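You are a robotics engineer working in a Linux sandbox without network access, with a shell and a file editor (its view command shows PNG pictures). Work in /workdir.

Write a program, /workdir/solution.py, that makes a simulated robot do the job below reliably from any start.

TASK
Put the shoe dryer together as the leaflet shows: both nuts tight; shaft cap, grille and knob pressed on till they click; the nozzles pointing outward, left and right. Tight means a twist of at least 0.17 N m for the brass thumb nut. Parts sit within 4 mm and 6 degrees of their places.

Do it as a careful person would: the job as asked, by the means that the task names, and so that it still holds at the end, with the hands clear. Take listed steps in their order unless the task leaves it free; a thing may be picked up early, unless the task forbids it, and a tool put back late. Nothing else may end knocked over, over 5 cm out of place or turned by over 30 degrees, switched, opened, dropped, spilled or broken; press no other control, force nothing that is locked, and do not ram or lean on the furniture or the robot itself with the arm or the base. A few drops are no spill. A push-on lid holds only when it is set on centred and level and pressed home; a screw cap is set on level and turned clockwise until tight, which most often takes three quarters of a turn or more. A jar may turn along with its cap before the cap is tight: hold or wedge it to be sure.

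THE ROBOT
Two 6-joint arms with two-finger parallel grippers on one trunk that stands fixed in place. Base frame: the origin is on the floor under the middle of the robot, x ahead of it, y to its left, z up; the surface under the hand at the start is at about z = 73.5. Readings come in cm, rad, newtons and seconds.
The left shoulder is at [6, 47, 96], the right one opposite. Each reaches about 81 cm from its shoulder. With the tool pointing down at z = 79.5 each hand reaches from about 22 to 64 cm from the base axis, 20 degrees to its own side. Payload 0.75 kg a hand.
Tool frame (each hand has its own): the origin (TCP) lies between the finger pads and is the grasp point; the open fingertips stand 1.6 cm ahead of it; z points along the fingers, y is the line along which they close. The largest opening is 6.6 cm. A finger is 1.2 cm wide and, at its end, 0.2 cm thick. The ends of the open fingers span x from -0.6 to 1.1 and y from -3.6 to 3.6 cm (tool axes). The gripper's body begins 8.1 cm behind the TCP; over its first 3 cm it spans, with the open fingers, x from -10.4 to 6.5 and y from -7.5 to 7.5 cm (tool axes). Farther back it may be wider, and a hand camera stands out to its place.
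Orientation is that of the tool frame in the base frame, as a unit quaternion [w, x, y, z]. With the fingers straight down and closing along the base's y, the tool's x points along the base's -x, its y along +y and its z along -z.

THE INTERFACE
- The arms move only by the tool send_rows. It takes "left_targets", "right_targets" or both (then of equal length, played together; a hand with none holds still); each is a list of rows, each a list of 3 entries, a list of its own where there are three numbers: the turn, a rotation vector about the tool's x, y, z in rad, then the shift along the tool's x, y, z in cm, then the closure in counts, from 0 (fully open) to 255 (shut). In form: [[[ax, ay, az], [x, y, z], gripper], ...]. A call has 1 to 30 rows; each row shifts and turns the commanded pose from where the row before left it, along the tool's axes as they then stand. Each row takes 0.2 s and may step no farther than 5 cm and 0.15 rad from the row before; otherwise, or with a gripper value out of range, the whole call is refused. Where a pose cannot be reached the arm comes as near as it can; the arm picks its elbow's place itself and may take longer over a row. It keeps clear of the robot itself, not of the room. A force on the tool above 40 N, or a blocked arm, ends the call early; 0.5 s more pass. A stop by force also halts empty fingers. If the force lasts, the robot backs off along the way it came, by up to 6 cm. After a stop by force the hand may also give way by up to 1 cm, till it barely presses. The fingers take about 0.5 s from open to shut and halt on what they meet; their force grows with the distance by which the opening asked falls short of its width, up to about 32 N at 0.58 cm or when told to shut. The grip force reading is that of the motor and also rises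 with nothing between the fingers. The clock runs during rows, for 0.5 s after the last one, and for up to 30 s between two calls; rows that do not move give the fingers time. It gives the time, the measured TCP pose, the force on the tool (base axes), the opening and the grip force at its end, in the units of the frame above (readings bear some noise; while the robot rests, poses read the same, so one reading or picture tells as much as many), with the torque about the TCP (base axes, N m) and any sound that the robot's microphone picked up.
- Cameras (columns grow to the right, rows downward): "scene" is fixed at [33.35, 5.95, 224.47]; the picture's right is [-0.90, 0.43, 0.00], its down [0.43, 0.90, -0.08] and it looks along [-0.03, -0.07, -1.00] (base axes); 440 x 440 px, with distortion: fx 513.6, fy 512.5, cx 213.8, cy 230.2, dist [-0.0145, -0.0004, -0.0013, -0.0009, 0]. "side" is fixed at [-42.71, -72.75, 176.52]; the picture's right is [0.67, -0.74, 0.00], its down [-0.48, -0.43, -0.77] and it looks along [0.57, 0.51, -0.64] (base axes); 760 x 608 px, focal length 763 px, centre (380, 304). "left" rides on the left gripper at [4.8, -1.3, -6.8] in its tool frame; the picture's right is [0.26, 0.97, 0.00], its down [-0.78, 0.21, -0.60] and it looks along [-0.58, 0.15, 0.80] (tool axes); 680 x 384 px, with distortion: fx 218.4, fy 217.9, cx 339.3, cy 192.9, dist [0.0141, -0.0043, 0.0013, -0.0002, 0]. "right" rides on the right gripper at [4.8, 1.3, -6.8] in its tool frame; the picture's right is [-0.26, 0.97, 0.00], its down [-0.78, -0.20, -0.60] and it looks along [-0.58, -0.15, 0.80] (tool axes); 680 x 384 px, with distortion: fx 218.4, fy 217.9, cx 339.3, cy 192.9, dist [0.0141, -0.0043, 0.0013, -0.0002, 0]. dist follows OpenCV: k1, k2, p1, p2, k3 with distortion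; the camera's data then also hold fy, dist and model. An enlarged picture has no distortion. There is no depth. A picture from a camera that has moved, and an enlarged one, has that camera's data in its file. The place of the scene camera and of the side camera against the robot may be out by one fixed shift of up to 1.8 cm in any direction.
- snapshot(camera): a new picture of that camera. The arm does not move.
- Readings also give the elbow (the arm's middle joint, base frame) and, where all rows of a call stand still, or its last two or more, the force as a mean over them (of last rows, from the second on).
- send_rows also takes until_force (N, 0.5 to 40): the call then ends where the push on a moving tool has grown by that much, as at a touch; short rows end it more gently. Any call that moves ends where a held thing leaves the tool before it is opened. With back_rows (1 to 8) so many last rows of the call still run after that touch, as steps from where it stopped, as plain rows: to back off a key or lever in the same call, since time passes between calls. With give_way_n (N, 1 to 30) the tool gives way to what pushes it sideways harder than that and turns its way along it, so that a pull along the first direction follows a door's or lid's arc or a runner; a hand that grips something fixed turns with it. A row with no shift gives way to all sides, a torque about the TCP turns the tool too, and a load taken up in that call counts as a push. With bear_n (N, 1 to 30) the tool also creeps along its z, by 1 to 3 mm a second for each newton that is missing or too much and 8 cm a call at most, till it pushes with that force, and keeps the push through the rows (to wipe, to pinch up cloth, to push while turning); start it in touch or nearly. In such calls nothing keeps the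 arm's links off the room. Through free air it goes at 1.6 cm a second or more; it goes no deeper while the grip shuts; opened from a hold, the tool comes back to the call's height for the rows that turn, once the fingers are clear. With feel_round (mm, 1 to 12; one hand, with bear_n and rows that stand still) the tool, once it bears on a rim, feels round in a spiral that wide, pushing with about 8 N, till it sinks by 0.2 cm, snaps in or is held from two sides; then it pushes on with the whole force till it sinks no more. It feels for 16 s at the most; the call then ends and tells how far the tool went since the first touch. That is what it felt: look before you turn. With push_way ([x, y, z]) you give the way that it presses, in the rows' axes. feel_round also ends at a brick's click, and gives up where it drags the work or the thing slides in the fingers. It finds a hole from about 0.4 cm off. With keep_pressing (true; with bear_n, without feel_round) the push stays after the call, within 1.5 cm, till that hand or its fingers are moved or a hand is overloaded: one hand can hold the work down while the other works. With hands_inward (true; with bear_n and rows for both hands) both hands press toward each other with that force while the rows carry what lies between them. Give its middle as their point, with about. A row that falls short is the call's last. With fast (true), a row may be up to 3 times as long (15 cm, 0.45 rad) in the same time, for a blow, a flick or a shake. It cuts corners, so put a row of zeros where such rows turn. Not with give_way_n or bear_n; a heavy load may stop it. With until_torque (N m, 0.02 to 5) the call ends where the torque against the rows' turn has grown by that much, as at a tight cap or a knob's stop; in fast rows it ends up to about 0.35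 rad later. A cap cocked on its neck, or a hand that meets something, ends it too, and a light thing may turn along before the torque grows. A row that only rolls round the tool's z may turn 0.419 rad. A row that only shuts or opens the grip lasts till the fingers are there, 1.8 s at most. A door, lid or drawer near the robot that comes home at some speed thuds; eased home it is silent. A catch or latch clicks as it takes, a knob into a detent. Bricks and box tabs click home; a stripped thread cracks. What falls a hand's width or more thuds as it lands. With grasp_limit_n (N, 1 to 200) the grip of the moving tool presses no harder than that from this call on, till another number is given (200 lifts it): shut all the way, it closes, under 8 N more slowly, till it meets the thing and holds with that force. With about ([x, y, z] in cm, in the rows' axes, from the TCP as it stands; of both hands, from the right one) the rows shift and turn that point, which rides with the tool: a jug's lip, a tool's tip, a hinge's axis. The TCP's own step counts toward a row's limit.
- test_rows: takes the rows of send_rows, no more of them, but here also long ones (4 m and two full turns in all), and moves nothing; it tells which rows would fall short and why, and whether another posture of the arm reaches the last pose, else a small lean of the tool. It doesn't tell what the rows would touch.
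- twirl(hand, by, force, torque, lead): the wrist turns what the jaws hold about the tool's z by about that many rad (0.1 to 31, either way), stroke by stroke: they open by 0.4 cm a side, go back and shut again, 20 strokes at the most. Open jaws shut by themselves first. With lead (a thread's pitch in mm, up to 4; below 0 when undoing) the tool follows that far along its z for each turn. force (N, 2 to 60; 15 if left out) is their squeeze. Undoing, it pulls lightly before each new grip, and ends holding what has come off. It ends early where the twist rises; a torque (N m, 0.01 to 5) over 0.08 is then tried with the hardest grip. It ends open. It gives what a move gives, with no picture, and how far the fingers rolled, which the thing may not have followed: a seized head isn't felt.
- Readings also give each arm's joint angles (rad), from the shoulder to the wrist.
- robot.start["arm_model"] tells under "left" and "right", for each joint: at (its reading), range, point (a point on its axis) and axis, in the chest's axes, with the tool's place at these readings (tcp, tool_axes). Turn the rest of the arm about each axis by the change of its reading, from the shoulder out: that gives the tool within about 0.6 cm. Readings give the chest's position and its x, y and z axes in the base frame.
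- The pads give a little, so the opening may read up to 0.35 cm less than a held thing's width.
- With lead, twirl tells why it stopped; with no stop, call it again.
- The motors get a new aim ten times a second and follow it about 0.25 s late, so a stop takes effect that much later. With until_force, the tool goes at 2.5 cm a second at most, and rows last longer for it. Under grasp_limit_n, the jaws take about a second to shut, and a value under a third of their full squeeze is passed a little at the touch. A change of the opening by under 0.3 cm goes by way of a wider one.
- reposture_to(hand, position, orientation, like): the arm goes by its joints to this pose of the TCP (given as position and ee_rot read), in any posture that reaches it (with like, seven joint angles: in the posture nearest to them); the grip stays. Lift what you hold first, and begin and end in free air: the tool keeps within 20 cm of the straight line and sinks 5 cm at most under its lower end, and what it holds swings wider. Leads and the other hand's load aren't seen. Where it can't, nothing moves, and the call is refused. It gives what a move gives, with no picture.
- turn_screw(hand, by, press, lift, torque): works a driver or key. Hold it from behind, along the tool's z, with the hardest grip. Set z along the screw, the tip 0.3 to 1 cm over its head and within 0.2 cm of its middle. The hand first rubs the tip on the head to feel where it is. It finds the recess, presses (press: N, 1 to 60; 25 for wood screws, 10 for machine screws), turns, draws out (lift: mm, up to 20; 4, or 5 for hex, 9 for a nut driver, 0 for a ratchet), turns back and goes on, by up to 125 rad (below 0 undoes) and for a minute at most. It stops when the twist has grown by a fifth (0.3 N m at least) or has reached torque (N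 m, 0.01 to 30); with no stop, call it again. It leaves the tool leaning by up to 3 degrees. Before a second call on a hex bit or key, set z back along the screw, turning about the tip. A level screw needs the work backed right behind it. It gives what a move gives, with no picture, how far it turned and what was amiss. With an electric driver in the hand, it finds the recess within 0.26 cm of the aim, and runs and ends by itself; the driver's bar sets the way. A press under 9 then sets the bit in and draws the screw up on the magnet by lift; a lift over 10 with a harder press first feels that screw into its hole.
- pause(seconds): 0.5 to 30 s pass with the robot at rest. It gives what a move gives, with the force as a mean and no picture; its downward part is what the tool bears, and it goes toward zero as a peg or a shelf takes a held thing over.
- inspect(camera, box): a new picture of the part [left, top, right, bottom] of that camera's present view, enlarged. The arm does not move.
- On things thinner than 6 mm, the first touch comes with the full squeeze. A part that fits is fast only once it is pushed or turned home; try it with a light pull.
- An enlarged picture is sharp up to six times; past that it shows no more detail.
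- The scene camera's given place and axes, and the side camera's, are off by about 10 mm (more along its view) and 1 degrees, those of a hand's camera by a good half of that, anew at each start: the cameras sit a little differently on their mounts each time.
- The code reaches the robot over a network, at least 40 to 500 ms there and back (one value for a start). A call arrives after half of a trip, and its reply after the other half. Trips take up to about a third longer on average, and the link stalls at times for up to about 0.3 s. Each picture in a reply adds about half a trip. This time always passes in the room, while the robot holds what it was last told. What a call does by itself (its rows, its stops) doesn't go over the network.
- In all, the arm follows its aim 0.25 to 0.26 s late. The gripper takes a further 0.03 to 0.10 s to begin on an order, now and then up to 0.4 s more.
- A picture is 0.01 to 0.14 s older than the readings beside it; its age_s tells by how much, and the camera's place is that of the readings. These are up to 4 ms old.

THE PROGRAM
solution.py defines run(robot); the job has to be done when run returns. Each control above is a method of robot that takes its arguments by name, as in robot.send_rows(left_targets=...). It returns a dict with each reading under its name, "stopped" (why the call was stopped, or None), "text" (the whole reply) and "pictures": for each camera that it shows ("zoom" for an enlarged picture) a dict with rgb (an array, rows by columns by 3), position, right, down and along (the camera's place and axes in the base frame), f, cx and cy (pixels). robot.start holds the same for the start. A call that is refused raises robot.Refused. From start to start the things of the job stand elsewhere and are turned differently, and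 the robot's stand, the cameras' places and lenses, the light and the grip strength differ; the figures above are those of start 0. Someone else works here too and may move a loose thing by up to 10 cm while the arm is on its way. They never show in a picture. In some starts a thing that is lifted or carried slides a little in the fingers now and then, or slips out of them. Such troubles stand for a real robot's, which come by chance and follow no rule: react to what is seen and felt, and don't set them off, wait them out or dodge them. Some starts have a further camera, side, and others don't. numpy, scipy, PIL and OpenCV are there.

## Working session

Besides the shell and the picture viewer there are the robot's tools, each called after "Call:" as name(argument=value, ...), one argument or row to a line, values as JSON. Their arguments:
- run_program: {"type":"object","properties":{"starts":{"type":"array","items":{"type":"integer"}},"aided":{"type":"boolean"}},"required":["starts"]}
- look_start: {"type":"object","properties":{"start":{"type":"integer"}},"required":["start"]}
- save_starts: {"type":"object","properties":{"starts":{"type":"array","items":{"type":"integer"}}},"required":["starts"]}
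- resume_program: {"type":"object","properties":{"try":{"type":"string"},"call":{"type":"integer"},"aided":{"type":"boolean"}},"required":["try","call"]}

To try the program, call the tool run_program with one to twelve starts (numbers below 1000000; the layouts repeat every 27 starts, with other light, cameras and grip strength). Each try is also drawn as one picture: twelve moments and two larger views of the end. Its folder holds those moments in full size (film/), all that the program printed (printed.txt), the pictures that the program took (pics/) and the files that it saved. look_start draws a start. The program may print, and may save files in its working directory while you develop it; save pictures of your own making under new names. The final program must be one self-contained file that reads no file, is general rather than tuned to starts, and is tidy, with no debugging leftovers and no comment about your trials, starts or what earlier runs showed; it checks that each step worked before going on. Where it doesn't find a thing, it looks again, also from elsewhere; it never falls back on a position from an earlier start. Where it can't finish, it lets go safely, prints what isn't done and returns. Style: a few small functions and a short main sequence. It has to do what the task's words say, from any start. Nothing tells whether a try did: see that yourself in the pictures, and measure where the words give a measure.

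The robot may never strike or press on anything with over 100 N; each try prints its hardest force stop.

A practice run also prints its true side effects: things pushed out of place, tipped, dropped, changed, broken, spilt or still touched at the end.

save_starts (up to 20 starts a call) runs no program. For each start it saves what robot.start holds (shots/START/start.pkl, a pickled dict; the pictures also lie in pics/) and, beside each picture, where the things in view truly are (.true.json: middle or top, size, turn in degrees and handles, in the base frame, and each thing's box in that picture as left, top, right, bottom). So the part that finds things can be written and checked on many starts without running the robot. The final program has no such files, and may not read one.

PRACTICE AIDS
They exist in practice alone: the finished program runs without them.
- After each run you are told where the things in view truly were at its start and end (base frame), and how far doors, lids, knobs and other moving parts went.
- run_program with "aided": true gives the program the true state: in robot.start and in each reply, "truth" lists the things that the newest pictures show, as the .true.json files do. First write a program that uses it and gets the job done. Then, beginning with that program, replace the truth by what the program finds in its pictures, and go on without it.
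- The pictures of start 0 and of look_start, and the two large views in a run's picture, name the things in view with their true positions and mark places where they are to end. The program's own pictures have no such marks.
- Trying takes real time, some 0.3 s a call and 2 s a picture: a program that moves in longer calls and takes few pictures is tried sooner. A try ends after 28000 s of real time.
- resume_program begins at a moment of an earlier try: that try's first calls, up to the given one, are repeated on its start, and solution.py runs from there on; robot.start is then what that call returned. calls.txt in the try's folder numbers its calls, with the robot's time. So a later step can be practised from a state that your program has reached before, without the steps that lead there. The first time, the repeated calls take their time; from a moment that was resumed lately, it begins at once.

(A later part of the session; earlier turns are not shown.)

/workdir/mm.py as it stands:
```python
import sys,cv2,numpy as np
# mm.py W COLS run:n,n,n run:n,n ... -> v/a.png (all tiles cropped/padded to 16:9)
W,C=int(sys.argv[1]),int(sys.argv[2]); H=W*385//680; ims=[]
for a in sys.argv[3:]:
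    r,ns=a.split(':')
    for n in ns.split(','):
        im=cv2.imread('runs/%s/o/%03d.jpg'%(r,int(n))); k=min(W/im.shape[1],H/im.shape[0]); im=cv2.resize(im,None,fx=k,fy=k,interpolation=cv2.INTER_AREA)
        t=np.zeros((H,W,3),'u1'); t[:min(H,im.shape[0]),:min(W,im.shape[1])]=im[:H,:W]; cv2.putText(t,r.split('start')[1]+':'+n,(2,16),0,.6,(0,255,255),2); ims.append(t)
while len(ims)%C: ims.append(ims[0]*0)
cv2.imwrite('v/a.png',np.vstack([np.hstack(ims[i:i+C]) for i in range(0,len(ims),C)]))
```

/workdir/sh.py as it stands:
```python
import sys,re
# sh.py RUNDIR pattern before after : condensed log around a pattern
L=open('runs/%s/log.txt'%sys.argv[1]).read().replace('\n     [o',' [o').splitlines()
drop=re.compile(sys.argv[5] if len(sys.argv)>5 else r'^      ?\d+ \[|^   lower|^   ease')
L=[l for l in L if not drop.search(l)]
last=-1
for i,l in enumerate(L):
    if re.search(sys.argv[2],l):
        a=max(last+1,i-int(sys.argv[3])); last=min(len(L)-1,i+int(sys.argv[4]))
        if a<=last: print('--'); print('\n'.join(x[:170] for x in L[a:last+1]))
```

```bash
cd /workdir; python sh.py 037_start244 "not in the fingers" 25 70 | cut -c1-200 | head -130
```

```text
--
  found long tube 0.66 [ 71.11 -28.91  73.5 ] 1.0
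  found long tube 0.65 [ 64.06 -36.16  73.5 ] 1.0
  found nozzle 0.69 [ 40.61 -38.05  73.47] 1.0
  found nozzle 0.61 [ 30.92 -21.35  73.41] 1.0
  found nozzle 0.56 [ 47.75 -39.31  73.43] 1.0
  found nozzle 0.48 [ 43.65 -65.12  75.59] -0.13
  found short tube 0.64 [ 64.64 -23.9   73.5 ] 1.0
  found short tube 0.6 [ 73.64 -45.72  73.5 ] 1.0
  found filter 0.57 [34.81 34.96 74.1 ] 1.0
  found filter 0.54 [33.64 30.73 74.1 ] 1.0
  found pot 0.58 [35.37 -0.73 73.5 ] 1.0
  found pot 0.58 [34.75 12.77 73.5 ] 1.0
  found fan 0.84 [35.61 -9.59 73.5 ] 1.0
  found grille 0.66 [ 39.43 -50.94  73.5 ] 1.0
  found nut 0.81 [32.04  5.95 73.5 ] 1.0
  found nut 0.79 [ 33.3  -34.72  73.5 ] 1.0
  found knob 0.65 [ 58.31 -32.09  73.5 ] 1.0
  found cap 0.8 [29.41 -3.03 73.5 ] 1.0
  found rack 0.48 [ 49.28 -39.52  73.5 ] 1.0 [o005] c36
SITE [50.12 -9.15 73.7 ] [40.12 -7.15 73.7 ]
MOVE nut left False 4.0 [32.07  6.25 75.45] [-0.  0. -1.] [32.9 21.9 73.5]
  travel left [32.07  6.25 79.66] risk 1.3 37
  track nut 0.7 143 0.7 [0.08 0.22 0.12] [ 0.07 -0.1  -0.03] [o006] c39
  track nut 0.65 143 0.65 [-0.01 -0.05  0.02] [-0.16  0.05 -0.06] [o007] c41
  at pick [ 0.01  0.01 -0.18]
Trouble: the nut is not in the fingers
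  travel left [29.37  6.04 91.5 ] risk 0.6 17
  found nut 0.74 [28.64  6.5  73.5 ] 1.0 [o008] c50
  travel left [ 24.  66. 106.] risk 1.1 31
  housing 0.63 915 [-0.  0. -0.] [0.01 0.   0.  ] [o009] c61
  found lid 0.58 [51.34 22.19 73.48] 1.0 [o010] c61
MOVE pot right False 4.6 [35.41 -1.11 77.  ] [ 0.  0. -1.] [ 58.5 -53.3  73.5]
  travel right [35.41 -1.11 82.3 ] risk 1.3 37
  track pot 0.56 131 0.56 [-0.03  0.24  0.41] [-0.2   0.16 -0.  ] [o011] c64
  track pot 0.54 133 0.54 [-0.04 -0.03 -0.08] [-0.02  0.2  -0.3 ] [o012] c66
  at pick [ 0.1  -0.04 -0.06]
  hold 0.6 127 3.78 [ 0.03  0.13  0.   -0.38  0.16  0.  ] [o013] c74
  travel right [ 58.54 -53.75  79.95] risk 1.1 32
  hold 0.6 127 3.78 [-0.04  0.    0.04 -0.17 -0.14  0.  ] [o014] c77
  track pot 0.62 132 0.62 [ 0.05 -0.05 -0.09] [-0.52  0.08 -1.89] [o015] c87
MOVE fan right False 5.5 [35.23 -9.59 75.4 ] [-0.  0. -1.] [ 32.9 -43.7  73.5]
  travel right [35.23 -9.59 80.3 ] risk 1.6 48
  track fan 0.73 282 0.73 [0.08 0.22 0.37] [-0.11  0.05  0.  ] [o016] c90
  track fan 0.73 281 0.73 [-0.01  0.01 -0.06] [-0.09  0.02  0.02] [o017] c92
  at pick [-0.06 -0.04 -0.08]
  hold 0.64 268 5.14 [ 0.04  0.05 -0.03  0.11  0.36 -0.  ] [o018] c98
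  travel right [ 32.97 -43.24  78.29] risk 0.7 21
  hold 0.67 268 5.14 [ 0.    0.01 -0.02 -0.22  0.19  0.01] [o019] c100
  track fan 0.74 281 0.74 [-0.05  0.06 -0.06] [-0.12  0.09  0.03] [o020] c108
MOVE nozzle right False 12.9 [ 30.84 -20.63  76.55] [ 0.04 -0.41 -0.91] [ 60.1 -43.7  73.5]
  travel right [ 30.61 -18.    83.46] risk 0.7 21
  track nozzle 0.62 135 0.62 [0.09 0.15 0.11] [ 1.4   0.27 -0.44] [o021] c110
  track nozzle 0.61 131 0.61 [ 0.    0.04 -0.04] [ 0.08  0.14 -0.16] [o022] c112
  at pick [ 0.05 -0.06 -0.04]
  hold 0.66 54 3.28 [-0.09 -0.03 -0.1  -0.55 -0.64  0.73] [o023] c118
  travel right [ 59.99 -44.15  79.4 ] risk 1.7 35
  hold 0.69 54 3.28 [-0.03  0.01 -0.01 -0.47 -0.49  0.36] [o024] c121
  track nozzle 0.59 132 0.59 [-0.06  0.05 -0.11] [-0.04  1.25  1.09] [o025] c131
  travel right [43.02 -6.04 84.3 ] risk 1.1 32
  housing 0.53 503 [0.08 0.16 0.39] [-0.13 -0.1  -0.1 ] [o026] c134
  tugged [ 1.2  -0.47 -0.01  0.15 -1.14 -0.46] [9.9 4.1 0.6] None
  travel right [41.32 -7.63 97.7 ] risk 0.3 8
  housing 0.53 763 [-0.27  0.02  0.19] [-0.29  0.1   0.28] [o027] c146
  travel right [41.11 -7.56 97.7 ] risk 0.6 17
  housing 0.57 979 [ 0.05 -0.01  0.18] [-0.03 -0.2   0.07] [o028] c148
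MOVE lid left True 0.8 [46.49 32.02 75.81] [-0. -0. -1.] [41.15 -7.56 79.7 ]
  travel right [ 24. -66. 106.] risk 1.0 28
  travel left [38.24  3.01 87.  ] risk 1.0 30
  housing 0.76 354 [ 0.08 -0.05  0.13] [ 0.04  0.07 -0.21] [o029] c151
  travel left [46.49 32.02 80.71] risk 0.4 11
  track lid 0.62 381 0.62 [0.37 0.27 0.05] [-0.03 -0.48 -0.09] [o030] c153
  track lid 0.62 371 0.62 [-0.06  0.02  0.02] [-0.06 -0.08 -0.05] [o031] c155
  at pick [ 0.01 -0.09  0.  ]
  hold 0.57 248 2.5 [-0.06 -0.12 -0.17  0.17 -0.21 -0.11] [o032] c161
  travel left [38.31  2.92 86.71] risk 0.7 14
  hold 0.56 249 2.5 [-0.01 -0.    0.01 -0.06 -0.06 -0.03] [o033] c163
  seat 0.0 0 [0. 0. 0.] load off [ 0.14  0.47  4.53  0.76 -0.72 -0.06] [o034] c163
  hold 0.58 248 2.5 [ 0.   -0.    0.   -0.05  0.04 -0.01] [o035] c165
  seat 0.0 0 [0. 0. 0.] load off [ 0.07 -0.14  2.53  0.23 -0.08  0.23] [o036] c165
  hold 0.63 248 2.5 [-0.   -0.   -0.03  0.16 -0.2   0.02] [o037] c182
   in -0.04 [-0. -0.  1.]
  track lid 0.63 370 0.63 [-0.02 -0.04  0.02] [-0.36 -0.14 -0.12] [o038] c186
  FINAL lid False [-0.04 -0.01 -0.02 -0.35 -0.39 -0.19]
== done lid call 186 cpu 35 wall 255
MOVE nut right True 1.8 [ 33.6  -34.72  75.45] [-0.  0. -1.] [46.83 -8.09 80.7 ]
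  travel left [ 24.  66. 106.] risk 1.1 31
  travel right [ 33.6  -34.72  79.66] risk 0.8 23
  track nut 0.65 145 0.65 [0.25 0.16 0.25] [ 0.07 -0.01 -0.  ] [o039] c190
  track nut 0.6 144 0.6 [-0.11 -0.   -0.  ] [-0.01  0.07  0.04] [o040] c192
  at pick [-0.07 -0.01 -0.17]
  hold 0.64 144 2.28 [ 0.05  0.04  0.22  0.07  1.09 -0.01] [o041] c199
  travel right [47.05 -7.98 86.55] risk 0.8 24
  housing 0.57 302 [-0.06 -0.03  0.02] [-0.17 -0.11  0.18] [o042] c201
  hold 0.57 144 2.28 [-0.   -0.01  0.05  0.04  1.32 -0.  ] [o043] c202
  seat 0.57 93 [-0.05 -0.06  0.04] load off [ 0.09 -0.17  3.15 -1.66  1.49 -0.17] [o044] c202
  hold 0.62 144 2.28 [ 0.01  0.   -0.01 -0.16  0.14  0.02] [o045] c204
```

```bash
cd /workdir; awk '/MOVE nut/{n++} n==3' runs/037_start244/log.txt | cut -c1-200 | head -75; sed -n '/^def check_hold/,/^def goal_for/p' src/j_hands.py
```

```text
MOVE nut right True 3.3 [28.7   6.55 75.53] [ 0.21  0.15 -0.97] [35.75 -7.3  80.7 ]
  travel right [27.97  6.02 79.88] risk 1.3 38
  track nut 0.5 145 0.5 [ 0.17  0.11 -0.32] [-0.12  0.22 -0.01]
     [o066] c402
  track nut 0.48 145 0.48 [-0.01 -0.02 -0.12] [-0.02  0.21 -0.15]
     [o067] c404
   ease 1.38 left 0.2 [-2.9 -6.5  3.2] None
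   ease 0.2 left 0.22 [-3.  -9.2  5.8] None
   ease 0.22 left 0.23 [-4.5 -9.3  7.4] None
   ease 0.23 left 0.23 [-1.4 -4.8  3.4] None
  at pick [0.09 0.12 0.17]
  hold 0.49 145 2.38 [ 0.04  0.12 -0.01 -0.4   1.33  0.26]
     [o068] c413
  travel right [35.8  -7.5  86.77] risk 0.8 22
  housing 0.52 303 [-0.21  0.13  0.17] [ 0.02  0.52 -0.18]
     [o069] c415
  hold 0.56 145 2.38 [-0.04 -0.03  0.09  0.2  -0.38 -0.13]
     [o070] c416
  seat 0.61 256 [-0.05  0.03  0.06] load off [ 0.02 -0.08  4.    0.27  0.46  0.08]
     [o071] c416
  hold 0.57 145 2.38 [ 0.02  0.02 -0.04 -0.23  0.18  0.15]
     [o072] c418
  seat 0.59 133 [-0.    0.04  0.01] load off [ 0.07  0.02  1.69  0.2  -0.02  0.14]
     [o073] c418
      0 [0.07 0.02] 0.84 [0.7 1.  0.6] [-0.2   0.02 -0.14] [0. 0.]
      1 [-0.05  0.01] 0.6 [0.9 1.7 0.6] [ 0.04  0.41 -0.22] [0. 0.]
      2 [-0.04  0.03] 0.41 [0.8 1.7 0.4] [-0.06  0.44 -0.39] [0. 0.]
      3 [-0.    0.04] 0.26 [0.8 1.2 0.4] [-0.11  0.34 -0.38] [0. 0.]
      4 [-0.04  0.02] 0.08 [0.4 0.7 1.4] [ 0.02  0.39 -0.28] [0. 0.]
      5 [-0.01  0.05] -0.05 [1.1 1.3 1.4] [-0.06  0.43 -0.39] [0. 0.]
      6 [-0.01 -0.  ] -0.21 [0.5 1.4 1.8] [-0.06  0.43 -0.39] [0. 0.]
      7 [-0.05 -0.02] -0.39 [0.4 0.3 0.9] [ 0.04  0.36 -0.54] [0. 0.]
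      8 [-0.03 -0.01] -0.47 [0.5 1.1 1.2] [ 0.04  0.35 -0.54] [0. 0.]
   lower [-0.   -0.    0.38] [0.5 1.1 1.2]
   lower [ 0.01 -0.01  0.27] [0.6 1.4 1.7]
   lower [0.02 0.01 0.09] [0.  1.1 0.8]
   lower [ 0.03  0.03 -0.1 ] [1.1 1.2 0.6]
   lower [ 0.03  0.01 -0.21] [1.2 1.  1.3]
   lower [ 0.06  0.04 -0.38] [0.5 1.1 1.1]
   lower [ 0.03 -0.02 -0.5 ] [0.6 1.4 2. ]
   lower [ 0.03  0.01 -0.63] [-0.1  0.7  1.4]
   lower [ 0.04  0.01 -0.79] [0.4 0.5 1.8]
   lower [ 0.05  0.01 -0.95] [0.5 1.5 1.7]
  hold 0.5 145 2.38 [ 0.02  0.02 -0.05 -0.1   0.19  0.06]
     [o074] c436
   in -0.91 [-0.01 -0.    1.  ]
  housing 0.53 294 [-0.13  0.13  0.09] [ 0.1   0.5  -0.06]
     [o075] c438
  hold 0.58 145 2.38 [-0.04 -0.03  0.07  0.14 -0.32 -0.09]
     [o076] c439
  seat 0.63 251 [ 0.    0.   -0.02] load off [ 0.   -0.14  3.71 -0.39 -0.37  0.04]
     [o077] c439
  hold 0.56 145 2.38 [ 0.01  0.01 -0.03 -0.03  0.07  0.02]
     [o078] c441
  seat 0.59 135 [ 0.01 -0.03  0.01] load off [ 0.05  0.13  1.79 -0.13 -0.27  0.11]
     [o079] c441
      0 [0.05 0.13] 0.94 [0.3 1.9 0.9] [ 0.13  0.27 -0.11] [0. 0.]
      1 [-0.01  0.09] 0.64 [1.1 1.4 0.6] [ 0.04  0.29 -0.28] [0. 0.]
      2 [-0.04  0.07] 0.4 [1.  0.8 0.6] [-0.1   0.24 -0.39] [0. 0.]
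      3 [-0.03  0.05] 0.24 [0.3 1.5 1.2] [-0.02  0.19 -0.27] [0. 0.]
      4 [-0.    0.03] 0.06 [1.3 1.  1. ] [-0.02  0.19 -0.28] [0. 0.]
      5 [-0.   -0.05] -0.08 [1.1 0.8 1.5] [-0.02  0.19 -0.28] [0. 0.]
      6 [ 0.   -0.04] -0.12 [0.3 1.4 1.5] [-0.07  0.09 -0.27] [0. 0.]
      7 [-0.03 -0.1 ] -0.41 [-0.6 -0.4  1.5] [ 0.23 -0.07 -0.23] [0. 0.]
   lower [-0.   -0.    0.44] [-0.6 -0.4  1.5]
   lower [0.02 0.09 0.35] [0.1 0.8 0.9]
   lower [0.04 0.08 0.3 ] [ 0.  -0.2  3.3]
   lower [0.05 0.13 0.05] [0.2 1.  1.7]
   lower [ 0.04  0.12 -0.1 ] [0.2 1.2 1.6]
   lower [ 0.07  0.14 -0.28] [0.2 1.2 0.9]
   lower [ 0.06  0.15 -0.37] [0.5 0.7 1.5]
   lower [ 0.04  0.11 -0.58] [0.9 2.2 1.4]
   lower [ 0.05  0.13 -0.69] [-0.2  1.8  2.3]
   lower [ 0.07  0.13 -0.78] [2.5 2.5 1.6]
   lower [ 0.05  0.13 -0.85] [1.6 2.  1.7]
def check_hold(cell, arm, view=None, reach=0.6):
    """Measure how the load sits in the fingers; tell by what angle it has turned in them."""
    thing, before = arm.load, arm.load.T
    view = cell.screened(copy.copy(view or arm.look(thing.middle(), thing.shape.radius + 0.6)), thing)
    fit = fit_load(arm, view, reach)
    print("  hold", round(fit.score, 2), fit.count, arm.width, offset(inv(arm.tool()) @ fit.T, arm.held) * np.r_[1, 1, 1, [1 / DEG] * 3])  #dbg
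    show(view, (thing.shape, fit.T))  #dbg
    if fit.score > 0.3:
        thing.T = unspun(thing.kind, fit.T, before)
        arm.held, arm.match = inv(arm.tool()) @ thing.T, fit.score
    angle = norm(offset(thing.T, before)[3:])
    if angle > 22 * DEG:
        raise Trouble(f"the {thing.kind} has swung round in the fingers")
    return angle


def roomy_opening(cell, thing, tool, slacks):
    """The widest of these openings for which there is room round a thing."""
    terrain, tool = cell.bench.terrain(thing), raised(tool, 0.4)
    widths = [opening(thing.kind, slack) for slack in slacks]
    return max((w for w in widths if terrain.clearance(carry(tool, hand_points(w))) >= 0.4), default=opening(thing.kind))


def gripping(cell, thing, grip):
    """The tool's pose for a grip; on a nozzle, with the fingertips well clear of what it rests on."""
    tool, low = thing.T @ grip, max(TABLE - 0.2, carry(thing.T, thing.shape.corners)[:, 2].min())
    floor = low + (0.9 if cell.bench.on_housing(thing) else 0.5) if thing.kind == "nozzle" else 0
    return raised(tool, max(0, floor - carry(tool, hand_points(opening(thing.kind))[:12])[:, 2].min()))


def reach_for(cell, arm, thing, tool):
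    """Bring the open fingers round a thing, watching it on the way; tell whether the grip still suits it."""
    grip, tilt = inv(thing.T) @ tool, 5 if cell.bench.aloft(thing) and not thing.slot else None
    arm.closure = closure_for(roomy_opening(cell, thing, tool, (1.1, 1.45, 1.8)))
    cell.travel(arm, raised(hover_over(thing, tool), 1))
    for look, reach in enumerate((2.0, 1.0, 0.6, 0.6)):
        before = thing.middle()
        if not track(cell, arm, thing, reach, tilt):
            cell.bench.ghosts.append(thing)
            raise Trouble(f"the {thing.kind} is not where it was", thing)
        if norm(offset(thing.T @ grip, tool)[3:]) > 25 * DEG:
            return False
        tool = gripping(cell, thing, grip)
        arm.glide(hover_over(thing, tool))
        if look and norm(thing.middle() - before) < 0.3:
            break
    arm.glide(backed(tool, 1.4), 1.0, until_force=12)
    if arm.ease(tool, 8) > (1.0 if thing.kind in TOP_HEAVY + ("pot",) else 0.6):
        arm.glide(hover_over(thing, arm.tool()), 1.0)
        raise Trouble(f"the fingers do not get round the {thing.kind}")
    print("  at pick", offset(arm.tool(), tool)[:3])  #dbg
    return True


def pick(cell, arm, thing):
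    arm.load, arm.held, arm.match = thing, inv(arm.tool()) @ thing.T, 0.7
    arm.grip(0)
    arm.follow(cell.rising(arm, arm.tool(), 4))
    arm.snapped, arm.balks = False, 0
    check_hold(cell, arm)


def tool_for(cell, arm, goal):
    """The tool's pose that brings the load to the goal, in the handiest of its like turns."""
    kind = arm.load.kind
    turns = range(0, 360, 6) if kind in ROUND else [0, 180] if kind == "filter" else [0]
    tools = np.array([goal @ flat(0, 0, 0, a * DEG) @ inv(arm.held) for a in turns])
    for terrain, lift in ((cell.bench.terrain(arm.load), 0), (cell.bench.terrain(arm.load), 0.8), (None, 0.8)):
        cost = efforts(arm.chain, raised(tools, lift), terrain, opening(kind))
        if cost.min() < np.inf:
            return tools[cost.argmin()]
    return tools[norm(arm.chain.wrist(tools), axis=1).argmin()]


def goal_for(cell, slot, like):
```

```bash
cd /workdir; awk '/MOVE nut/{n++} n==3' runs/037_start244/log.txt | cut -c1-200 | grep -v "^      " | sed -n '58,175p' | grep -v "seat\|housing"; rm -f v/a.png; python mm.py 500 3 037_start244:69,71,73,74,79,80,86,87,88
```

```text
   lower [ 0.05  0.13 -0.85] [1.6 2.  1.7]
  hold 0.48 145 2.38 [ 0.03  0.03 -0.06 -0.18  0.3   0.11]
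     [o080] c459
   in -0.8 [-0.   -0.01  1.  ]
     [o081] c461
  hold 0.56 145 2.38 [-0.03 -0.03  0.07  0.04 -0.28 -0.03]
     [o082] c462
     [o083] c462
  hold 0.57 145 2.38 [ 0.    0.01 -0.01  0.09  0.   -0.06]
     [o084] c464
     [o085] c464
   lower [-0.   -0.    0.45] [ 0.8 -0.3  1. ]
   lower [-0.02 -0.01  0.34] [-0.7  0.1  4.2]
   lower [-0.01 -0.01  0.34] [-0.8 -1.5  7.3]
   press 6 0.25 [0.4 2.8 1.3] [-0.11  1.35  0.01 -0.17  0.27  0.01]
   press 8 0.0 [1.5 1.7 1.8] [ 0.    1.43  0.2   0.01 -0.09 -0.07]
  hold 0.48 145 2.38 [ 0.03  0.02 -0.05 -0.04  0.26  0.02]
     [o086] c476
   in 0.04 [ 0.01 -0.01  1.  ]
     [o087] c480
  track nut 0.56 145 0.56 [-0.05  0.15 -0.96] [ 1.66  0.33 -0.33]
     [o088] c481
  FINAL nut False [ 0.03  0.12 -0.92  2.36  0.71  0.  ]
TIGHTEN right 2.7 3.9000000000000012 [ 0.  0. -1.]
  travel right [35.28 -7.31 86.86] risk 1.7 49
  track nut 0.55 144 0.55 [ 0.31 -0.15 -0.69] [ 0.06  0.06 -0.01]
     [o089] c484
  track nut 0.48 145 0.48 [ 0.04  0.01 -0.06] [ 0.07  0.06 -0.  ]
     [o090] c486
   ease 1.43 left 0.13 [0.9 1.5 1.5] None
  at pick [0.05 0.01 0.12]
   stroke 0.0 twist -0.0 idle 0.06 [-1.5  0.9  0.1] 2.34 [-0.01  0.12 -0.   -0.13 -0.06  0.18] None
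  track nut 0.48 144 0.48 [ 0.06 -0.06 -0.19] [-0.12 -0.01  0.09]
     [o091] c498
   nut [ 0.41 -0.2  -0.88] tool [-0.08 -0.07 -0.55 -0.1   0.48  0.04]
   stroke 3.8 twist -0.02 idle 0.03 [-2.3  0.  -0.2] 2.31 [-0.1   0.3   0.01 -0.13  0.19  0.19] None
  track nut 0.46 144 0.46 [ 0.01 -0.04  0.01] [-0.03 -0.02  0.03]
     [o092] c508
   nut [ 0.42 -0.24 -0.81] tool [ 0.12 -0.08 -0.14 -0.21 -0.43 -0.18]
   stroke 7.6 twist 0.02 idle 0.03 [-2.1  0.7  1.8] 2.31 [-0.1   0.27  0.2  -0.13  0.04  0.19] None
  track nut 0.46 141 0.46 [-0.01 -0.04 -0.01] [ 0.03 -0.05 -0.01]
     [o093] c517
   nut [ 0.41 -0.29 -0.77] tool [ 0.07 -0.07  0.01 -0.67 -0.37 -0.29]
   stroke 11.4 twist 0.03 idle 0.01 [-3.7  0.7 -1. ] 2.3 [-0.1   0.47  0.14 -0.13  0.32  0.19] None
  track nut 0.48 145 0.48 [-0.01  0.04  0.  ] [-0.07  0.08 -0.  ]
     [o094] c527
   nut [ 0.4  -0.24 -0.71] tool [ 0.21 -0.24  0.04 -1.39 -1.14  1.22]
   stroke 15.2 twist 0.0 idle 0.0 [-3.   1.3  0. ] 2.3 [-0.1   0.3  -0.17 -0.13  0.32  0.19] None
  track nut 0.49 138 0.49 [-0.17  0.04 -0.25] [-0.    0.15 -0.06]
     [o095] c537
   nut [ 0.23 -0.2  -0.9 ] tool [ 0.27 -0.27 -0.06 -0.52  0.21 -0.07]
   stroke 19.0 twist -0.0 idle 0.02 [-1.7  0.8  0.1] 2.32 [-0.1   0.33  0.4  -0.16  0.32  0.16] None
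  track nut 0.49 139 0.49 [ 0.12 -0.03  0.22] [ 0.04  0.11 -0.13]
     [o096] c546
   nut [ 0.34 -0.23 -0.62] tool [ 0.03 -0.05  0.09 -0.23  0.7  -0.66]
   stroke 22.8 twist 0.04 idle 0.03 [-3.3 -1.8  1.3] 2.31 [-0.1   0.27  0.23 -0.16  0.32  0.16] None
  track nut 0.48 144 0.48 [0.05 0.04 0.03] [ 0.05  0.07 -0.26]
     [o097] c555
   nut [ 0.4  -0.19 -0.54] tool [ 0.12 -0.13  0.19 -0.74  0.19 -0.07]
   stroke 26.5 twist -0.02 idle -0.02 [0.3 0.  1.9] 2.0 [0.03 0.02 0.3  0.14 0.32 0.16] None
  track nut 0.48 138 0.48 [-0.21  0.09 -0.26] [ 0.07  0.1  -0.2 ]
     [o098] c562
   nut [ 0.19 -0.1  -0.8 ] tool [ 0.34  0.07  0.45 -0.23  0.7  -0.31]
   stroke 26.5 twist -0.0 idle -0.01 [0.2 0.5 0. ] 2.32 [-0.07  0.33 -0.03 -0.14  0.21  0.16] None
  track nut 0.43 137 0.43 [-0.07 -0.12  0.02] [-0.   -0.12 -0.11]
     [o099] c572
   nut [ 0.12 -0.22 -0.72] tool [ 0.05 -0.01 -0.13 -0.72  0.08  0.16]
   stroke 30.3 twist -0.02 idle 0.04 [ 1.3  2.3 -0.4] 2.31 [ 0.02  0.26  0.47 -0.16  0.35  0.16] None
  track nut 0.46 144 0.46 [ 0.25 -0.05  0.35] [-0.12 -0.02  0.39]
     [o100] c581
   nut [ 0.36 -0.27 -0.31] tool [-0.12 -0.02 -0.1  -1.14 -0.19  0.28]
   stroke 34.1 twist -0.0 idle 0.01 [-4.1 -0.3  0.6] 2.31 [-0.1   0.27  0.33 -0.16  0.05  0.16] None
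  track nut 0.47 138 0.47 [-0.19 -0.04 -0.38] [ 0.12 -0.08 -0.38]
     [o101] c591
   nut [ 0.17 -0.31 -0.64] tool [ 0.47 -0.26  0.05 -2.73 -1.39  1.59]
   stroke 37.9 twist -0.02 idle 0.02 [0.7 1.8 0.1] 2.3 [ 0.06  0.35 -0.16 -0.16 -0.03  0.15] None
  track nut 0.47 143 0.47 [ 0.16 -0.04  0.32] [-0.01  0.08  0.09]
     [o102] c602
   nut [ 0.33 -0.35 -0.3 ] tool [-0.2  -0.26  0.21 -0.2   0.48 -0.89]
   stroke 41.7 twist 0.0 idle 0.06 [ 0.1  3.  -0.8] 2.33 [-0.1   0.19 -0.03 -0.16  0.3   0.15] None
  track nut 0.51 144 0.51 [0.06 0.03 0.01] [ 0.04  0.04 -0.09]
     [o103] c612
   nut [ 0.4  -0.32 -0.29] tool [ 0.09 -0.16  0.15 -0.21 -0.44 -0.18]
   stroke 45.5 twist 0.02 idle 0.01 [-0.4  3.   1.6] 2.32 [-0.1   0.28  0.35 -0.16  0.17  0.15] None
  track nut 0.48 138 0.48 [-0.21  0.03 -0.32] [ 0.03 -0.12 -0.24]
     [o104] c621
   nut [ 0.18 -0.29 -0.61] tool [ 0.33 -0.25  0.2  -0.65 -0.48 -0.41]
   stroke 49.3 twist -0.01 idle -0.0 [ 0.6 -0.8  1.9] 2.29 [ 0.07  0.14  0.36 -0.16  0.3   0.15] None
  track nut 0.49 144 0.49 [ 0.16 -0.02  0.29] [ 0.04 -0.04 -0.2 ]
     [o105] c631
   nut [ 0.34 -0.31 -0.32] tool [-0.19 -0.11  0.28 -0.62  0.21 -0.07]
   stroke 53.1 twist 0.03 idle 0.0 [-1.8 -0.9  0.8] 2.32 [-0.1   0.07  0.45 -0.16  0.04  0.15] None
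  track nut 0.5 144 0.5 [ 0.09 -0.03  0.07] [ 0.04  0.04 -0.02]
     [o106] c640
   nut [ 0.43 -0.34 -0.25] tool [ 0.19  0.09  0.43 -0.59 -1.05  0.63]
   stroke 56.9 twist 0.05 idle 0.05 [-1.9 -0.5  1.7] 2.3 [-0.08  0.23  0.15 -0.16  0.3   0.15] None
  track nut 0.46 144 0.46 [-0.02 -0.01 -0.02] [-0.02  0.01  0.13]
     [o107] c650
   nut [ 0.41 -0.35 -0.28] tool [ 0.06 -0.14 -0.36 -0.54  0.44 -0.65]
   stroke 60.7 twist 0.0 idle -0.01 [-2.7  0.4  0.5] 2.31 [-0.1   0.33 -0.02 -0.16  0.27  0.15] None
  track nut 0.49 145 0.49 [-0.   -0.04 -0.01] [0.02 0.05 0.04]
     [o108] c661
   nut [ 0.41 -0.38 -0.29] tool [ 0.12 -0.05 -0.08 -0.38 -0.92  0.63]
   stroke 64.5 twist -0.01 idle 0.04 [-3.7 -1.7  0.3] 2.33 [-0.1   0.23 -0.03 -0.16  0.11  0.15] None
  track nut 0.47 145 0.47 [0.05 0.03 0.05] [ 0.06 -0.06 -0.32]
     [o109] c670
   nut [ 0.46 -0.35 -0.24] tool [ 0.13 -0.11  0.09 -0.49 -0.93  0.4 ]
   stroke 68.3 twist -0.03 idle 0.04 [-4.2 -1.4  0.2] 2.32 [-0.1   0.26  0.1  -0.16  0.3   0.15] None
  track nut 0.48 144 0.48 [ 0.02  0.14 -0.1 ] [-0.11  0.07  0.46]
     [o110] c679
   nut [ 0.49 -0.21 -0.34] tool [ 0.27 -0.23  0.24 -0.67 -1.41  0.76]
     [o111] c682
  track nut 0.51 145 0.51 [-0.19  0.04  0.05] [-0.27 -0.32 -0.06]
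```

View /workdir/v/a.png

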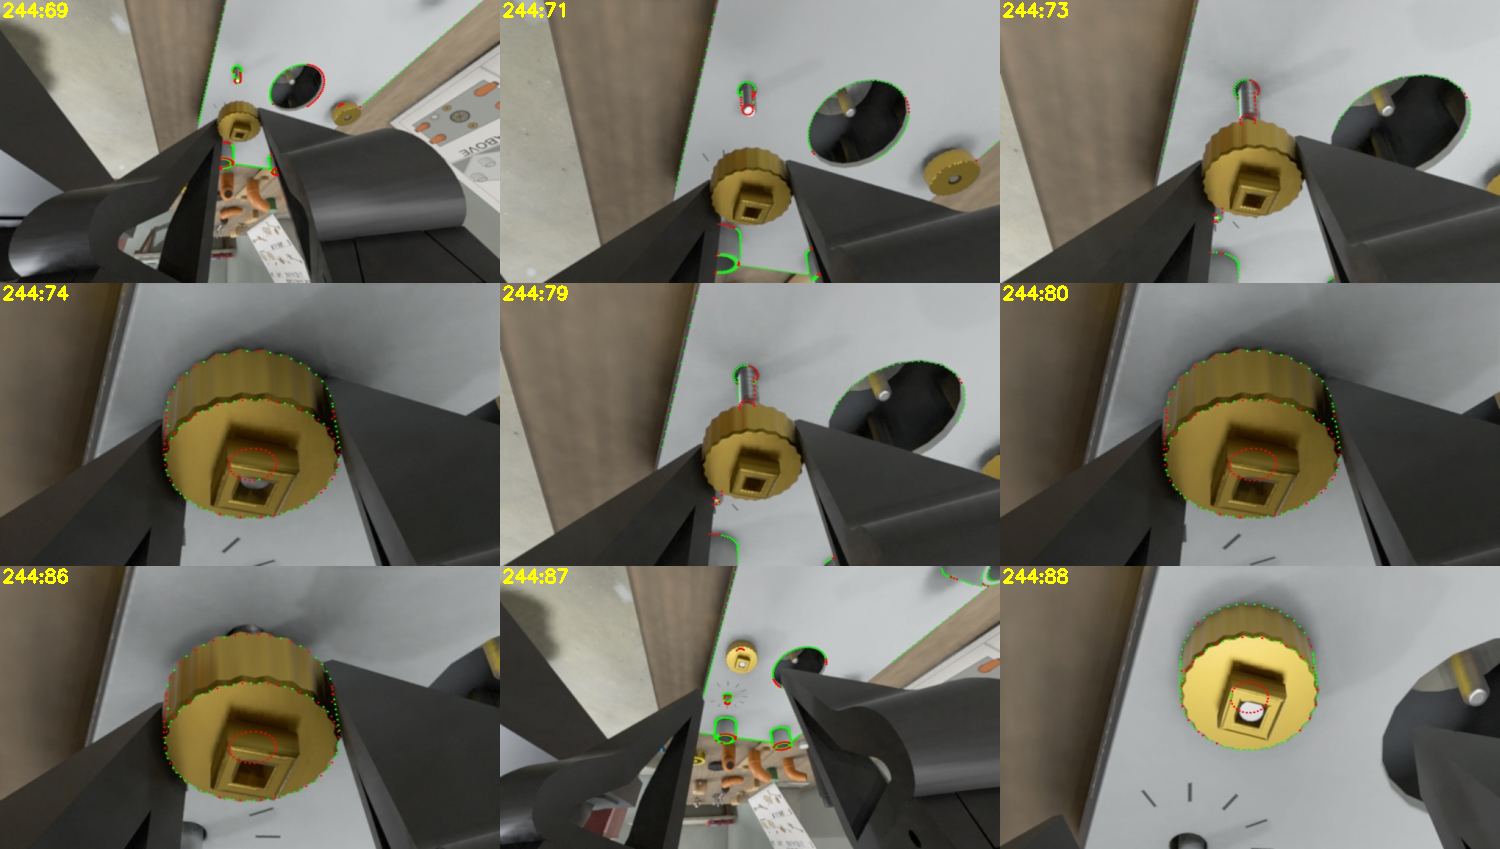

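```bash
cd /workdir; cat src/b_models.py src/g_plan.py
```

```text
# ---------------------------------------------------------------- the parts (cm, origin under the middle)

FEET, RIM, DECK, SPIGOT = 0.2, 6.0, 6.4, 2.2
RINGS = [(9.2, 0), (-9.2, 0)]
GUIDES = [(4.2, 0), (-4.2, 0)]
STUDS = [(0, 5.6), (0, -5.6)]
TIMER = (5.2, -5.2)
SPIGOTS = [(10.2, 4.0), (-10.2, 4.0), (10.2, -4.0), (-10.2, -4.0)]
PEGS = [(x, 0) for x in (-10.65, -3.55, 3.55, 10.65)]
MARKS = {"housing": block(1.49, 1.28, 0.4, 5.12, 1, 0.3).at((5.22, -5.3, 0)),
         "lid": circle(0.435, 0.4, -1).at((*TIMER, 0)), "nut": circle(0.32, 1.56, -1, 30)}
PLATFORM = solid((-20, 17.5), (-61, 61), (76.8, 84.2)) + rod(9, 84.2, 100).at((6, 47, 0), (6, -47, 0))


def at_height(spots, z):
    return [(x, y, z) for x, y in spots]


def pin(radius, low, high, face, shade):
    return rod(radius, low, high - 0.2, shade) + circle(face, high, 1)


def box_shape():
    """The outside of the housing."""
    shape = rectangle(13.35, 7.45, 0.1, -1, 0.9, 0.5) + solid((-13.2, 13.2), (-7.2, 7.2), (0, 0.4))
    for k in (-1, 1):
        shape += solid((-13.0, 13.0), (k * 7.1, k * 7.5), (0.2, 5.85))
        shape += solid((k * 13.1, k * 13.5), (-7.0, 7.0), (0.2, 5.85))
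    return shape


def pins_shape():
    """The studs and the timer's shaft."""
    return (pin(0.24, RIM, 7.85, 0.21, 0).at(*at_height(STUDS, 0))
            + pin(0.295, 5.2, 7.3, 0.21, -1).at((*TIMER, 0)))


def inside_shape():
    """What the open housing shows."""
    corners = [(0.79, 2.72), (0.79, 3.59), (-0.79, 3.59), (-0.79, 2.72), (-0.49, 2.72), (-0.49, 3.31),
               (0.49, 3.31), (0.49, 2.72), (0.79, 2.72)]
    guide = path(at_height(corners, 3.4), 1) + solid((-0.75, 0.75), (2.75, 3.55), (0.4, 3.3))
    return (bead(rectangle(13.3, 7.28, 5.8, 0, 0.65, 0.4), 0.16)
            + ring(2.09, 2.41, 1.5).at(*at_height(RINGS, 0))
            + guide.at(*[(x, y, 0, a) for x, y in GUIDES for a in (0, math.pi)])
            + circle(2.04, 1.53, 1) + pin(0.29, 1.7, 4.75, 0.19, -1)
            + (rod(0.79, 0.4, RIM, -1, 0.4) + circle(0.79, RIM)).at(*at_height(STUDS, 0))
            + MARKS["housing"])


def lid_shape():
    spigot = (rod(1.3, 0.4, 2.15) + cone(1.3, 2.15, 1.19, 2.6) + ring(0.98, 1.19, 2.6) + circle(1.3, 0.4, -1))
    return (solid((-13.5, 13.5), (-7.5, 7.5), (0, 0.4)) + rectangle(13.5, 7.5, 0.4, 1, 0, 0.4)
            + circle(2.37, 0.4, -1) + circle(0.36, 0.4, -1).at(*at_height(STUDS, 0))
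            + MARKS["lid"] + spigot.at(*at_height(SPIGOTS, 0)))


def filter_shape():
    window = (path([(2.8, -0.38, 0.4), (2.8, -0.38, 4.38)], -1) + path([(0.2, -0.38, 4.38), (0.2, -0.38, 0.4)], -1)
              + path([(2.8, -0.38, 4.38), (0.2, -0.38, 4.38)], -1, 0.45) + path([(0.2, -0.27, 0.4), (2.8, -0.27, 0.4)], -1, 0.45))
    face = path([(-3.17, -0.38, 4.77), (3.17, -0.38, 4.77)], 1, 0.2) + path([(3.18, -0.38, 0.02), (-3.18, -0.38, 0.02)], 0, 0.45)
    end = (path([(3.18, -0.3, 4.78), (3.18, 0.3, 4.78)], 0, 0.04) + path([(3.18, -0.3, 0.02), (3.18, 0.3, 0.02)], 1, 0.03)
           + path([(3.18, -0.38, 4.7), (3.18, -0.38, 0.02)], 0, 0.16) + path([(3.18, 0.38, 0.02), (3.18, 0.38, 4.7)], 0, 0.16))
    half = window.at((0, 0, 0), (-3, 0, 0)) + face + end + solid((2.8, 3.2), (-0.4, 0.4), (0, 4.8))
    return (half.at((0, 0, 0, 0), (0, 0, 0, math.pi)) + solid((-3.2, 3.2), (-0.28, 0.28), (0, 4.8))
            + solid((-3.2, 3.2), (-0.4, 0.4), (4.38, 4.8)))


def grille_shape():
    rings = sum((circle(r, 1.17) for r in (2.19, 1.8, 1.59, 1.2, 0.99, 0.6)), Shape())
    return rod(2.8, 0.28, 1.17) + circle(2.8, 0.28) + circle(2.8, 1.17) + rod(2.3, 0, 0.28) + rings


def tube_shape(height):
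    shoulder = height - SPIGOT
    return (rod(1.7, 0, shoulder - 0.04, -1) + circle(1.71, 0, -1) + circle(1.68, shoulder - 0.04)
            + rod(1.3, shoulder, height - 0.3) + cone(1.3, height - 0.3, 1.15, height)
            + circle(1.15, height) + circle(1.0, height, -1))


def nozzle_shape():
    pipe, mouth = horn([(0.03, 2.4, 1.76), (0.215, 4.1, 1.56), (1.12, 5.165, 1.484),
                        (2.67, 5.93, 1.287), (4.22, 6.47, 1.05)])
    opening = circle(0.845, 0.03, -1, 44) + circle(0.97, 0.03, 0, 24)
    return pipe + opening.moved(mouth) + rod(1.7, 0, 2.4) + circle(1.7, 0) + circle(1.4, 0)


SHAPES = {
    "housing": box_shape() + pins_shape() + inside_shape(),
    "closed housing": box_shape() + pins_shape() + lid_shape().at((0, 0, RIM)),
    "lid": lid_shape(),
    "fan": (Shape(hulls=rod(2.7, 0, 2.2).hulls) + ring(2.09, 2.7, 2.2) + ring(0.35, 0.7, 2.2)
            + circle(2.68, 0) + circle(2.7, 2.0, 1)),
    "cap": (rod(0.7, 0, 1.2, 0, 0.1) + circle(0.7, 0, 0, 40) + circle(0.7, 1.2, 0, 40)
            + cone(0.7, 1.2, 0.37, 1.5) + circle(0.37, 1.5, 1, 30)),
    "filter": filter_shape(),
    "pot": rod(2.0, 0, 4.0) + circle(1.99, 0.05) + bead(circle(1.8, 3.97), 0.2) + Shape(hulls=rod(1.85, 4, 4.2).hulls),
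    "nut": (rod(1.19, 0.66, 1.56, 0, 0.1) + circle(1.19, 0.66, 0, 50) + circle(1.17, 1.56, 0, 70) + MARKS["nut"]
            + rod(0.55, 0, 0.66) + circle(0.55, 0, 0, 30) + circle(0.32, 0, -1, 30)),
    "grille": grille_shape(),
    "knob": rod(1.2, 0, 1.35, 0, 0.1) + circle(1.19, 0, 0, 50) + circle(1.14, 1.46, 1, 70),
    "long tube": tube_shape(14.2),
    "short tube": tube_shape(8.2),
    "nozzle": nozzle_shape(),
    "rack": block(12.6, 2.4, 0, 0.8, 1, 0.4) + (rod(1.1, 0.8, 2.0) + circle(1.1, 2.0)).at(*at_height(PEGS, 0)),
    "stand": block(2.7, 3.8, 0, 2.4),
}


def finger_edges(width):
    """The fingers' outline as the hand camera sees it, in the tool frame."""
    shape = Shape()
    for k in (-1, 1):
        corners = [(1.49, 1.58, -1.5), (0.89, 0.15, 1.6), (0.89, 0, 1.6), (-0.12, 0, 1.6), (-2.09, 0.56, -4)]
        shape += path([(x, k * (width / 2 + y), z) for x, y, z in corners], -k, 0.12)
    return shape


FINGER = np.array([(1.6, -0.15, 0.9, 0, 0.2), (-1.5, -1.25, 1.5, 0.3, 1.6),
                   (-5.5, -2.9, 3.1, 0.7, 3.1), (-8.1, -3, 3, 0.9, 3.1)])
PALM = [((-3, 3), (-8.2, 8.2), (-11, -8)), ((-11, -3), (-2.9, 2.9), (-14.5, -9.6)),
        ((3, 6.7), (-2.7, 2.7), (-11, -6.5)), ((-3.8, 3.8), (-3.8, 3.8), (-24, -11))]
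PALM_HULLS = [solid(*spans).hulls[0] for spans in PALM]


def finger_hulls(width, margin=0.0):
    return [Hull(np.array([(x, k * (width / 2 + y), z + margin) for z, x0, x1, y0, y1 in FINGER
                           for x in (x0 - margin, x1 + margin) for y in (y0 - margin, y1 + margin)])) for k in (-1, 1)]


@functools.cache
def hand_points(width):
    """Points on the skin of the hand, in the tool frame; the fingers come first."""
    points = []
    for z in (1.6, 1.1, 0.5, -0.2, -1, -2, -3.2, -4.5, -6):
        x0, x1, y0, y1 = (np.interp(-z, -FINGER[:, 0], column) for column in FINGER.T[1:])
        points += [(x, k * (width / 2 + y), z) for x in np.linspace(x0, x1, 3) for y in (y0, y1) for k in (-1, 1)]
    for spans in PALM:
        grid = itertools.product(*[np.linspace(a, b, 2 + int((b - a) / 2.8)) for a, b in spans])
        points += [p for p in grid if any(v in span for v, span in zip(p, spans))]
    return np.array(points)


# ---------------------------------------------------------------- planning grips

Grip = collections.namedtuple("Grip", "width heights depth floor aside", defaults=[0.38])
GRIPS = {  # what is pinched: its width, the heights to pinch at, how far out on the pads, the tips' lowest height
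    "fan": Grip(5.4, [1.0], 0.9, 0.2),
    "cap": Grip(1.4, [0.75], 1.15, 0.25),
    "filter": Grip(0.8, [4.1], 0.8, 3.0),
    "pot": Grip(4.0, [2.9], 0.6, 1.5),
    "lid": Grip(5.1, [0.2], 1.45, 0.0),
    "nut": Grip(2.38, [1.1], 0.85, 0.25, 0.3),
    "grille": Grip(5.6, [0.95], 1.25, 0.58),
    "knob": Grip(2.4, [0.95], 1.1, 0.42),
    "long tube": Grip(3.4, [10.3, 8.0, 5.0, 11.6], 0.6, 1.0),
    "short tube": Grip(3.4, [4.6, 2.6, 5.6], 0.6, 0.8),
    "nozzle": Grip(3.44, [1.6, 2.5], 0.7, 0.25),
}
SPOUT = pose((1.9, 0, 5.6), about_y(63 * DEG))
PADS, TIPS, LENS = np.array([(0.3, 0, 1.05), (0.385, 0, 1.6), (4.8, 0, -6.8)])
THREAD = 0.6
WALL, STUB = Grip(0.4, [5.0], 0.6, 3.0), Grip(2.6, [1.5], 0.8, 0.65)
ROUND = ("fan", "cap", "pot", "nut", "grille", "knob", "long tube", "short tube")
TIPPY = {"filter": 15, "nozzle": 6}
SNAPPING = ("cap", "grille", "knob")
TOP_HEAVY = ("nozzle", "long tube", "short tube")
DOWNWARD = about_y(math.pi)


class Thing:
    """A thing on the bench; slot is where it has been fitted, fast whether it clicked or is tight."""

    def __init__(self, kind, T):
        self.kind, self.shape, self.T = kind, SHAPES[kind], T
        self.slot, self.fast, self.turned = None, False, 0.0

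    def hulls(self, T=None):
        return [hull.moved(self.T if T is None else T) for hull in self.shape.hulls]

    def middle(self):
        return carry(self.T, self.shape.middle)


class Terrain:
    """A height map of the bench, widened by growing margins, and tool poses that led to trouble."""

    CELL, LOW, SIZE = 0.2, np.array([-4, -95]), np.array([520, 950])
    MARGINS = (0, 0.2, 0.4, 0.8, 1.2, 1.8, 2.6, 3.6)

    def __init__(self, ground, hulls, failed=()):
        top, self.failed = ground.copy(), failed
        for hull in hulls:
            (i0, j0), (i1, j1) = self.cells(hull.corners.min(0)), self.cells(hull.corners.max(0)) + 1
            xy = self.LOW + self.CELL * (np.stack(np.mgrid[i0:i1, j0:j1], -1) + 0.5)
            planes = hull.planes[hull.planes[:, 2] > 0.05]
            roof = (-(xy @ planes[:, :2].T + planes[:, 3] - 0.1 * norm(planes[:, :2], axis=1)) / planes[:, 2]).min(-1)
            covered = np.zeros(roof.shape, np.uint8)
            cv2.fillConvexPoly(covered, cv2.convexHull((self.cells(hull.corners) - (i0, j0))[:, ::-1].astype(np.int32)), 1)
            np.maximum(top[i0:i1, j0:j1], np.minimum(roof, hull.corners[:, 2].max()) * covered, out=top[i0:i1, j0:j1])
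        self.levels = [top]
        for k in range(1, round(self.MARGINS[-1] / self.CELL) + 1):
            top = cv2.dilate(top, cv2.getStructuringElement(cv2.MORPH_CROSS if k % 2 else cv2.MORPH_RECT, (3, 3)))
            if round(k * self.CELL, 1) in self.MARGINS:
                self.levels.append(top)

    @classmethod
    def cells(cls, points):
        return np.clip(((points[..., :2] - cls.LOW) / cls.CELL).astype(int), 0, cls.SIZE - 1)

    def clearance(self, points):
        """The level room round each set of points; below zero where one lies in something."""
        index, z = self.cells(points) @ (self.SIZE[1], 1), points[..., 2]
        room = np.full(points.shape[:-2], -1.0)
        for margin, level in zip(self.MARGINS, self.levels):
            room[(z > level.take(index)).all(-1)] = margin
        return room


def carry_all(poses, points):
    return points @ np.swapaxes(poses[..., :3, :3], -1, -2) + poses[..., None, :3, 3]


def opening(kind, slack=None):
    return min(OPEN, GRIPS[kind].width + (slack or (0.7 if kind == "filter" else 1.1)))


def pinch(grip, place, yaw, lean):
    """The tool's pose whose pads meet at place, leaning about the line along which they close."""
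    T = pose(place, about_z(yaw) @ about_y(lean) @ DOWNWARD) @ pose((-grip.aside, 0, -grip.depth))
    return shifted(T, UP * max(0, grip.floor - carry(T, hand_points(grip.width)[:12])[:, 2].min()))


@functools.cache
def grips_of(kind):
    """Tool poses in the thing's frame: one row for each way to hold it, one column for each
    turn of the thing that makes no difference."""
    grip, shape = GRIPS[kind], SHAPES[kind]
    leans = np.array([0, 7, 15, 22, 30, 37, 44, 50, 57, 65, 75, 90]) * DEG
    places, yaws, turns = [(0, 0, z) for z in grip.heights], [0], range(0, 360, 12)
    if kind == "nozzle":
        yaws, turns = np.arange(0, 360, 15) * DEG, [0]
    elif kind == "filter":
        turns = [0, 180]
    elif kind == "lid":
        places, yaws, turns = [(0, k * 4.93, grip.heights[0]) for k in (-1, 1)], [0, math.pi], [0]
    grips = [pinch(grip, place, yaw, lean) for place in places for yaw in yaws for lean in np.r_[leans, -leans[1:]]]
    if kind == "nut":
        grips += [pose((0, 0, 1.56), DOWNWARD) @ pinch(grip, (0, 0, 0.45), 0, lean) for lean in np.r_[leans[:-1], -leans[1:-1]]]
    elif kind == "nozzle":
        grips += [pinch(grip, places[0], yaw, a * DEG) for yaw in yaws[::2] for a in range(110, 251, 20)]
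        grips += [SPOUT @ pinch(grip._replace(floor=-9), (0, 0, 0), yaw, a * DEG) for yaw in yaws for a in range(-135, 136, 15)
                  if abs(a) > 25 or math.sin(yaw) ** 2 < 0.1]
    skin = np.r_[hand_points(opening(kind, 1.8))[:48], hand_points(grip.width + 0.3)[48:]]
    if kind == "lid":
        grips += [pinch(STUB, (x, y, STUB.heights[0]), math.atan2(y, x) + k * math.pi / 2, lean * DEG)
                  for x, y in SPIGOTS for k in (-1, 1) for lean in range(-50, 51, 10)]
    else:
        grips = [G for G in grips if min(hull.gap(carry(G, skin)).min() for hull in shape.hulls) > 0.15
                 and carry(inv(G), shape.corners)[:, 2].min() > -6]
    return np.array([[flat(0, 0, 0, a * DEG) @ G for a in turns] for G in grips])


@functools.cache
def drawbacks(kind):
    """A cost for grips that hold less surely, or that spoil the hand camera's view."""
    grips, shape = grips_of(kind), SHAPES[kind]
    if kind == "lid":
        return 2.0 * (abs(grips[..., 0, 3]) < 5)
    if "tube" in kind:
        to_lens = np.min([hull.gap(carry_all(grips, LENS[None]))[..., 0] for hull in shape.hulls], 0)
        foot = inv(grips)[..., :3, 3] - LENS
        return 0.8 * (4.6 - to_lens).clip(0) ** 2 + 9 * np.arctan2(foot[..., 0], foot[..., 2]).clip(0, 0.25)
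    if kind != "nozzle":
        return 6 * (kind == "filter") * (grips[..., 2, 0] + 0.26).clip(0, 0.5)
    to_lens = norm(carry_all(inv(grips), shape.corners) - LENS, axis=-1).min(-1)
    fingers = carry_all(grips, hand_points(GRIPS[kind].width)[48:])
    to_fingers = np.min([hull.gap(fingers).min(-1) for hull in shape.hulls], 0)
    by_spout = carry_all(grips, PADS[None])[..., 0, 2] > 4.5
    return by_spout * (3 + 4 * abs(grips[..., 2, 1])) + (4.2 - to_lens).clip(0, 2) + 1.0 * (to_fingers < 0.22)


@functools.cache
def seating_costs(kind):
    """A cost for leaning grips, and for those from which a nozzle hides its seat from the camera."""
    grips = grips_of(kind)[:, 0]
    slant = np.arccos(unit(carry_all(grips, LENS[None]))[:, 0, 2])
    return np.arccos(-grips[:, 2, 2].clip(-1, 1)) + 3 * (kind == "nozzle") * (1 - slant / (28 * DEG)).clip(0)


def rests_of(kind):
    """Attitudes in which a thing can be set down."""
    turns = [flat(0, 0, 0, a * DEG) for a in range(0, 360, 45)]
    downs = FALLEN[kind][:2] if kind in ("nozzle", "nut") else []
    return turns[:1 if kind in ROUND else None] + [T @ tipped(down) for T in turns for down in downs]


def backed(T, distance):
    return T @ pose((0, 0, -distance))


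def crowding(tools, terrain, width):
    """A cost for the hand's nearness to things; infinite where it is blocked, or its way out is."""
    skin = hand_points(width)
    points = carry_all(tools, np.r_[skin, skin[skin[:, 2] < -14][::2] - (0, 0, 6)])
    points[..., 24:, 2] -= 0.4
    room = terrain.clearance(points)
    return np.where(room < 0.2, np.inf, 1.5 / (room + 0.1).clip(0.1))


def efforts(chain, tools, terrain, width):
    """What it costs to go to these tool poses; infinite where they are out of reach or blocked."""
    cost = chain.strain(tools) + 2.5 * (1 + tools[..., 2, 2]).clip(0) ** 0.5
    some = np.isfinite(cost)
    near = tools[some]
    cost[some] += 0.4 * (chain.strain(raised(near, 3)).clip(0, 9) + chain.strain(backed(near, 5)).clip(0, 9))
    if terrain is not None:
        cost[some] += np.where(terrain.clearance(chain.forearm(near)) < 2.6, np.inf, crowding(near, terrain, width))
        for T in terrain.failed:
            unlike = ((near - T) ** 2)[:, :3, :3].sum((1, 2))
            cost[some] += 4 * np.exp(-unlike / 0.3) * (norm((near - T)[:, :3, 3], axis=1) < 7)
    return cost


def best_turns(chain, kind, T, terrain, extra=0):
    """For each grip of a thing at T: its least cost and the tool's pose for that."""
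    tools = T @ grips_of(kind)
    cost = efforts(chain, tools, terrain, opening(kind)) + extra + drawbacks(kind)
    return cost.min(1), tools[np.arange(len(tools)), cost.argmin(1)]
```

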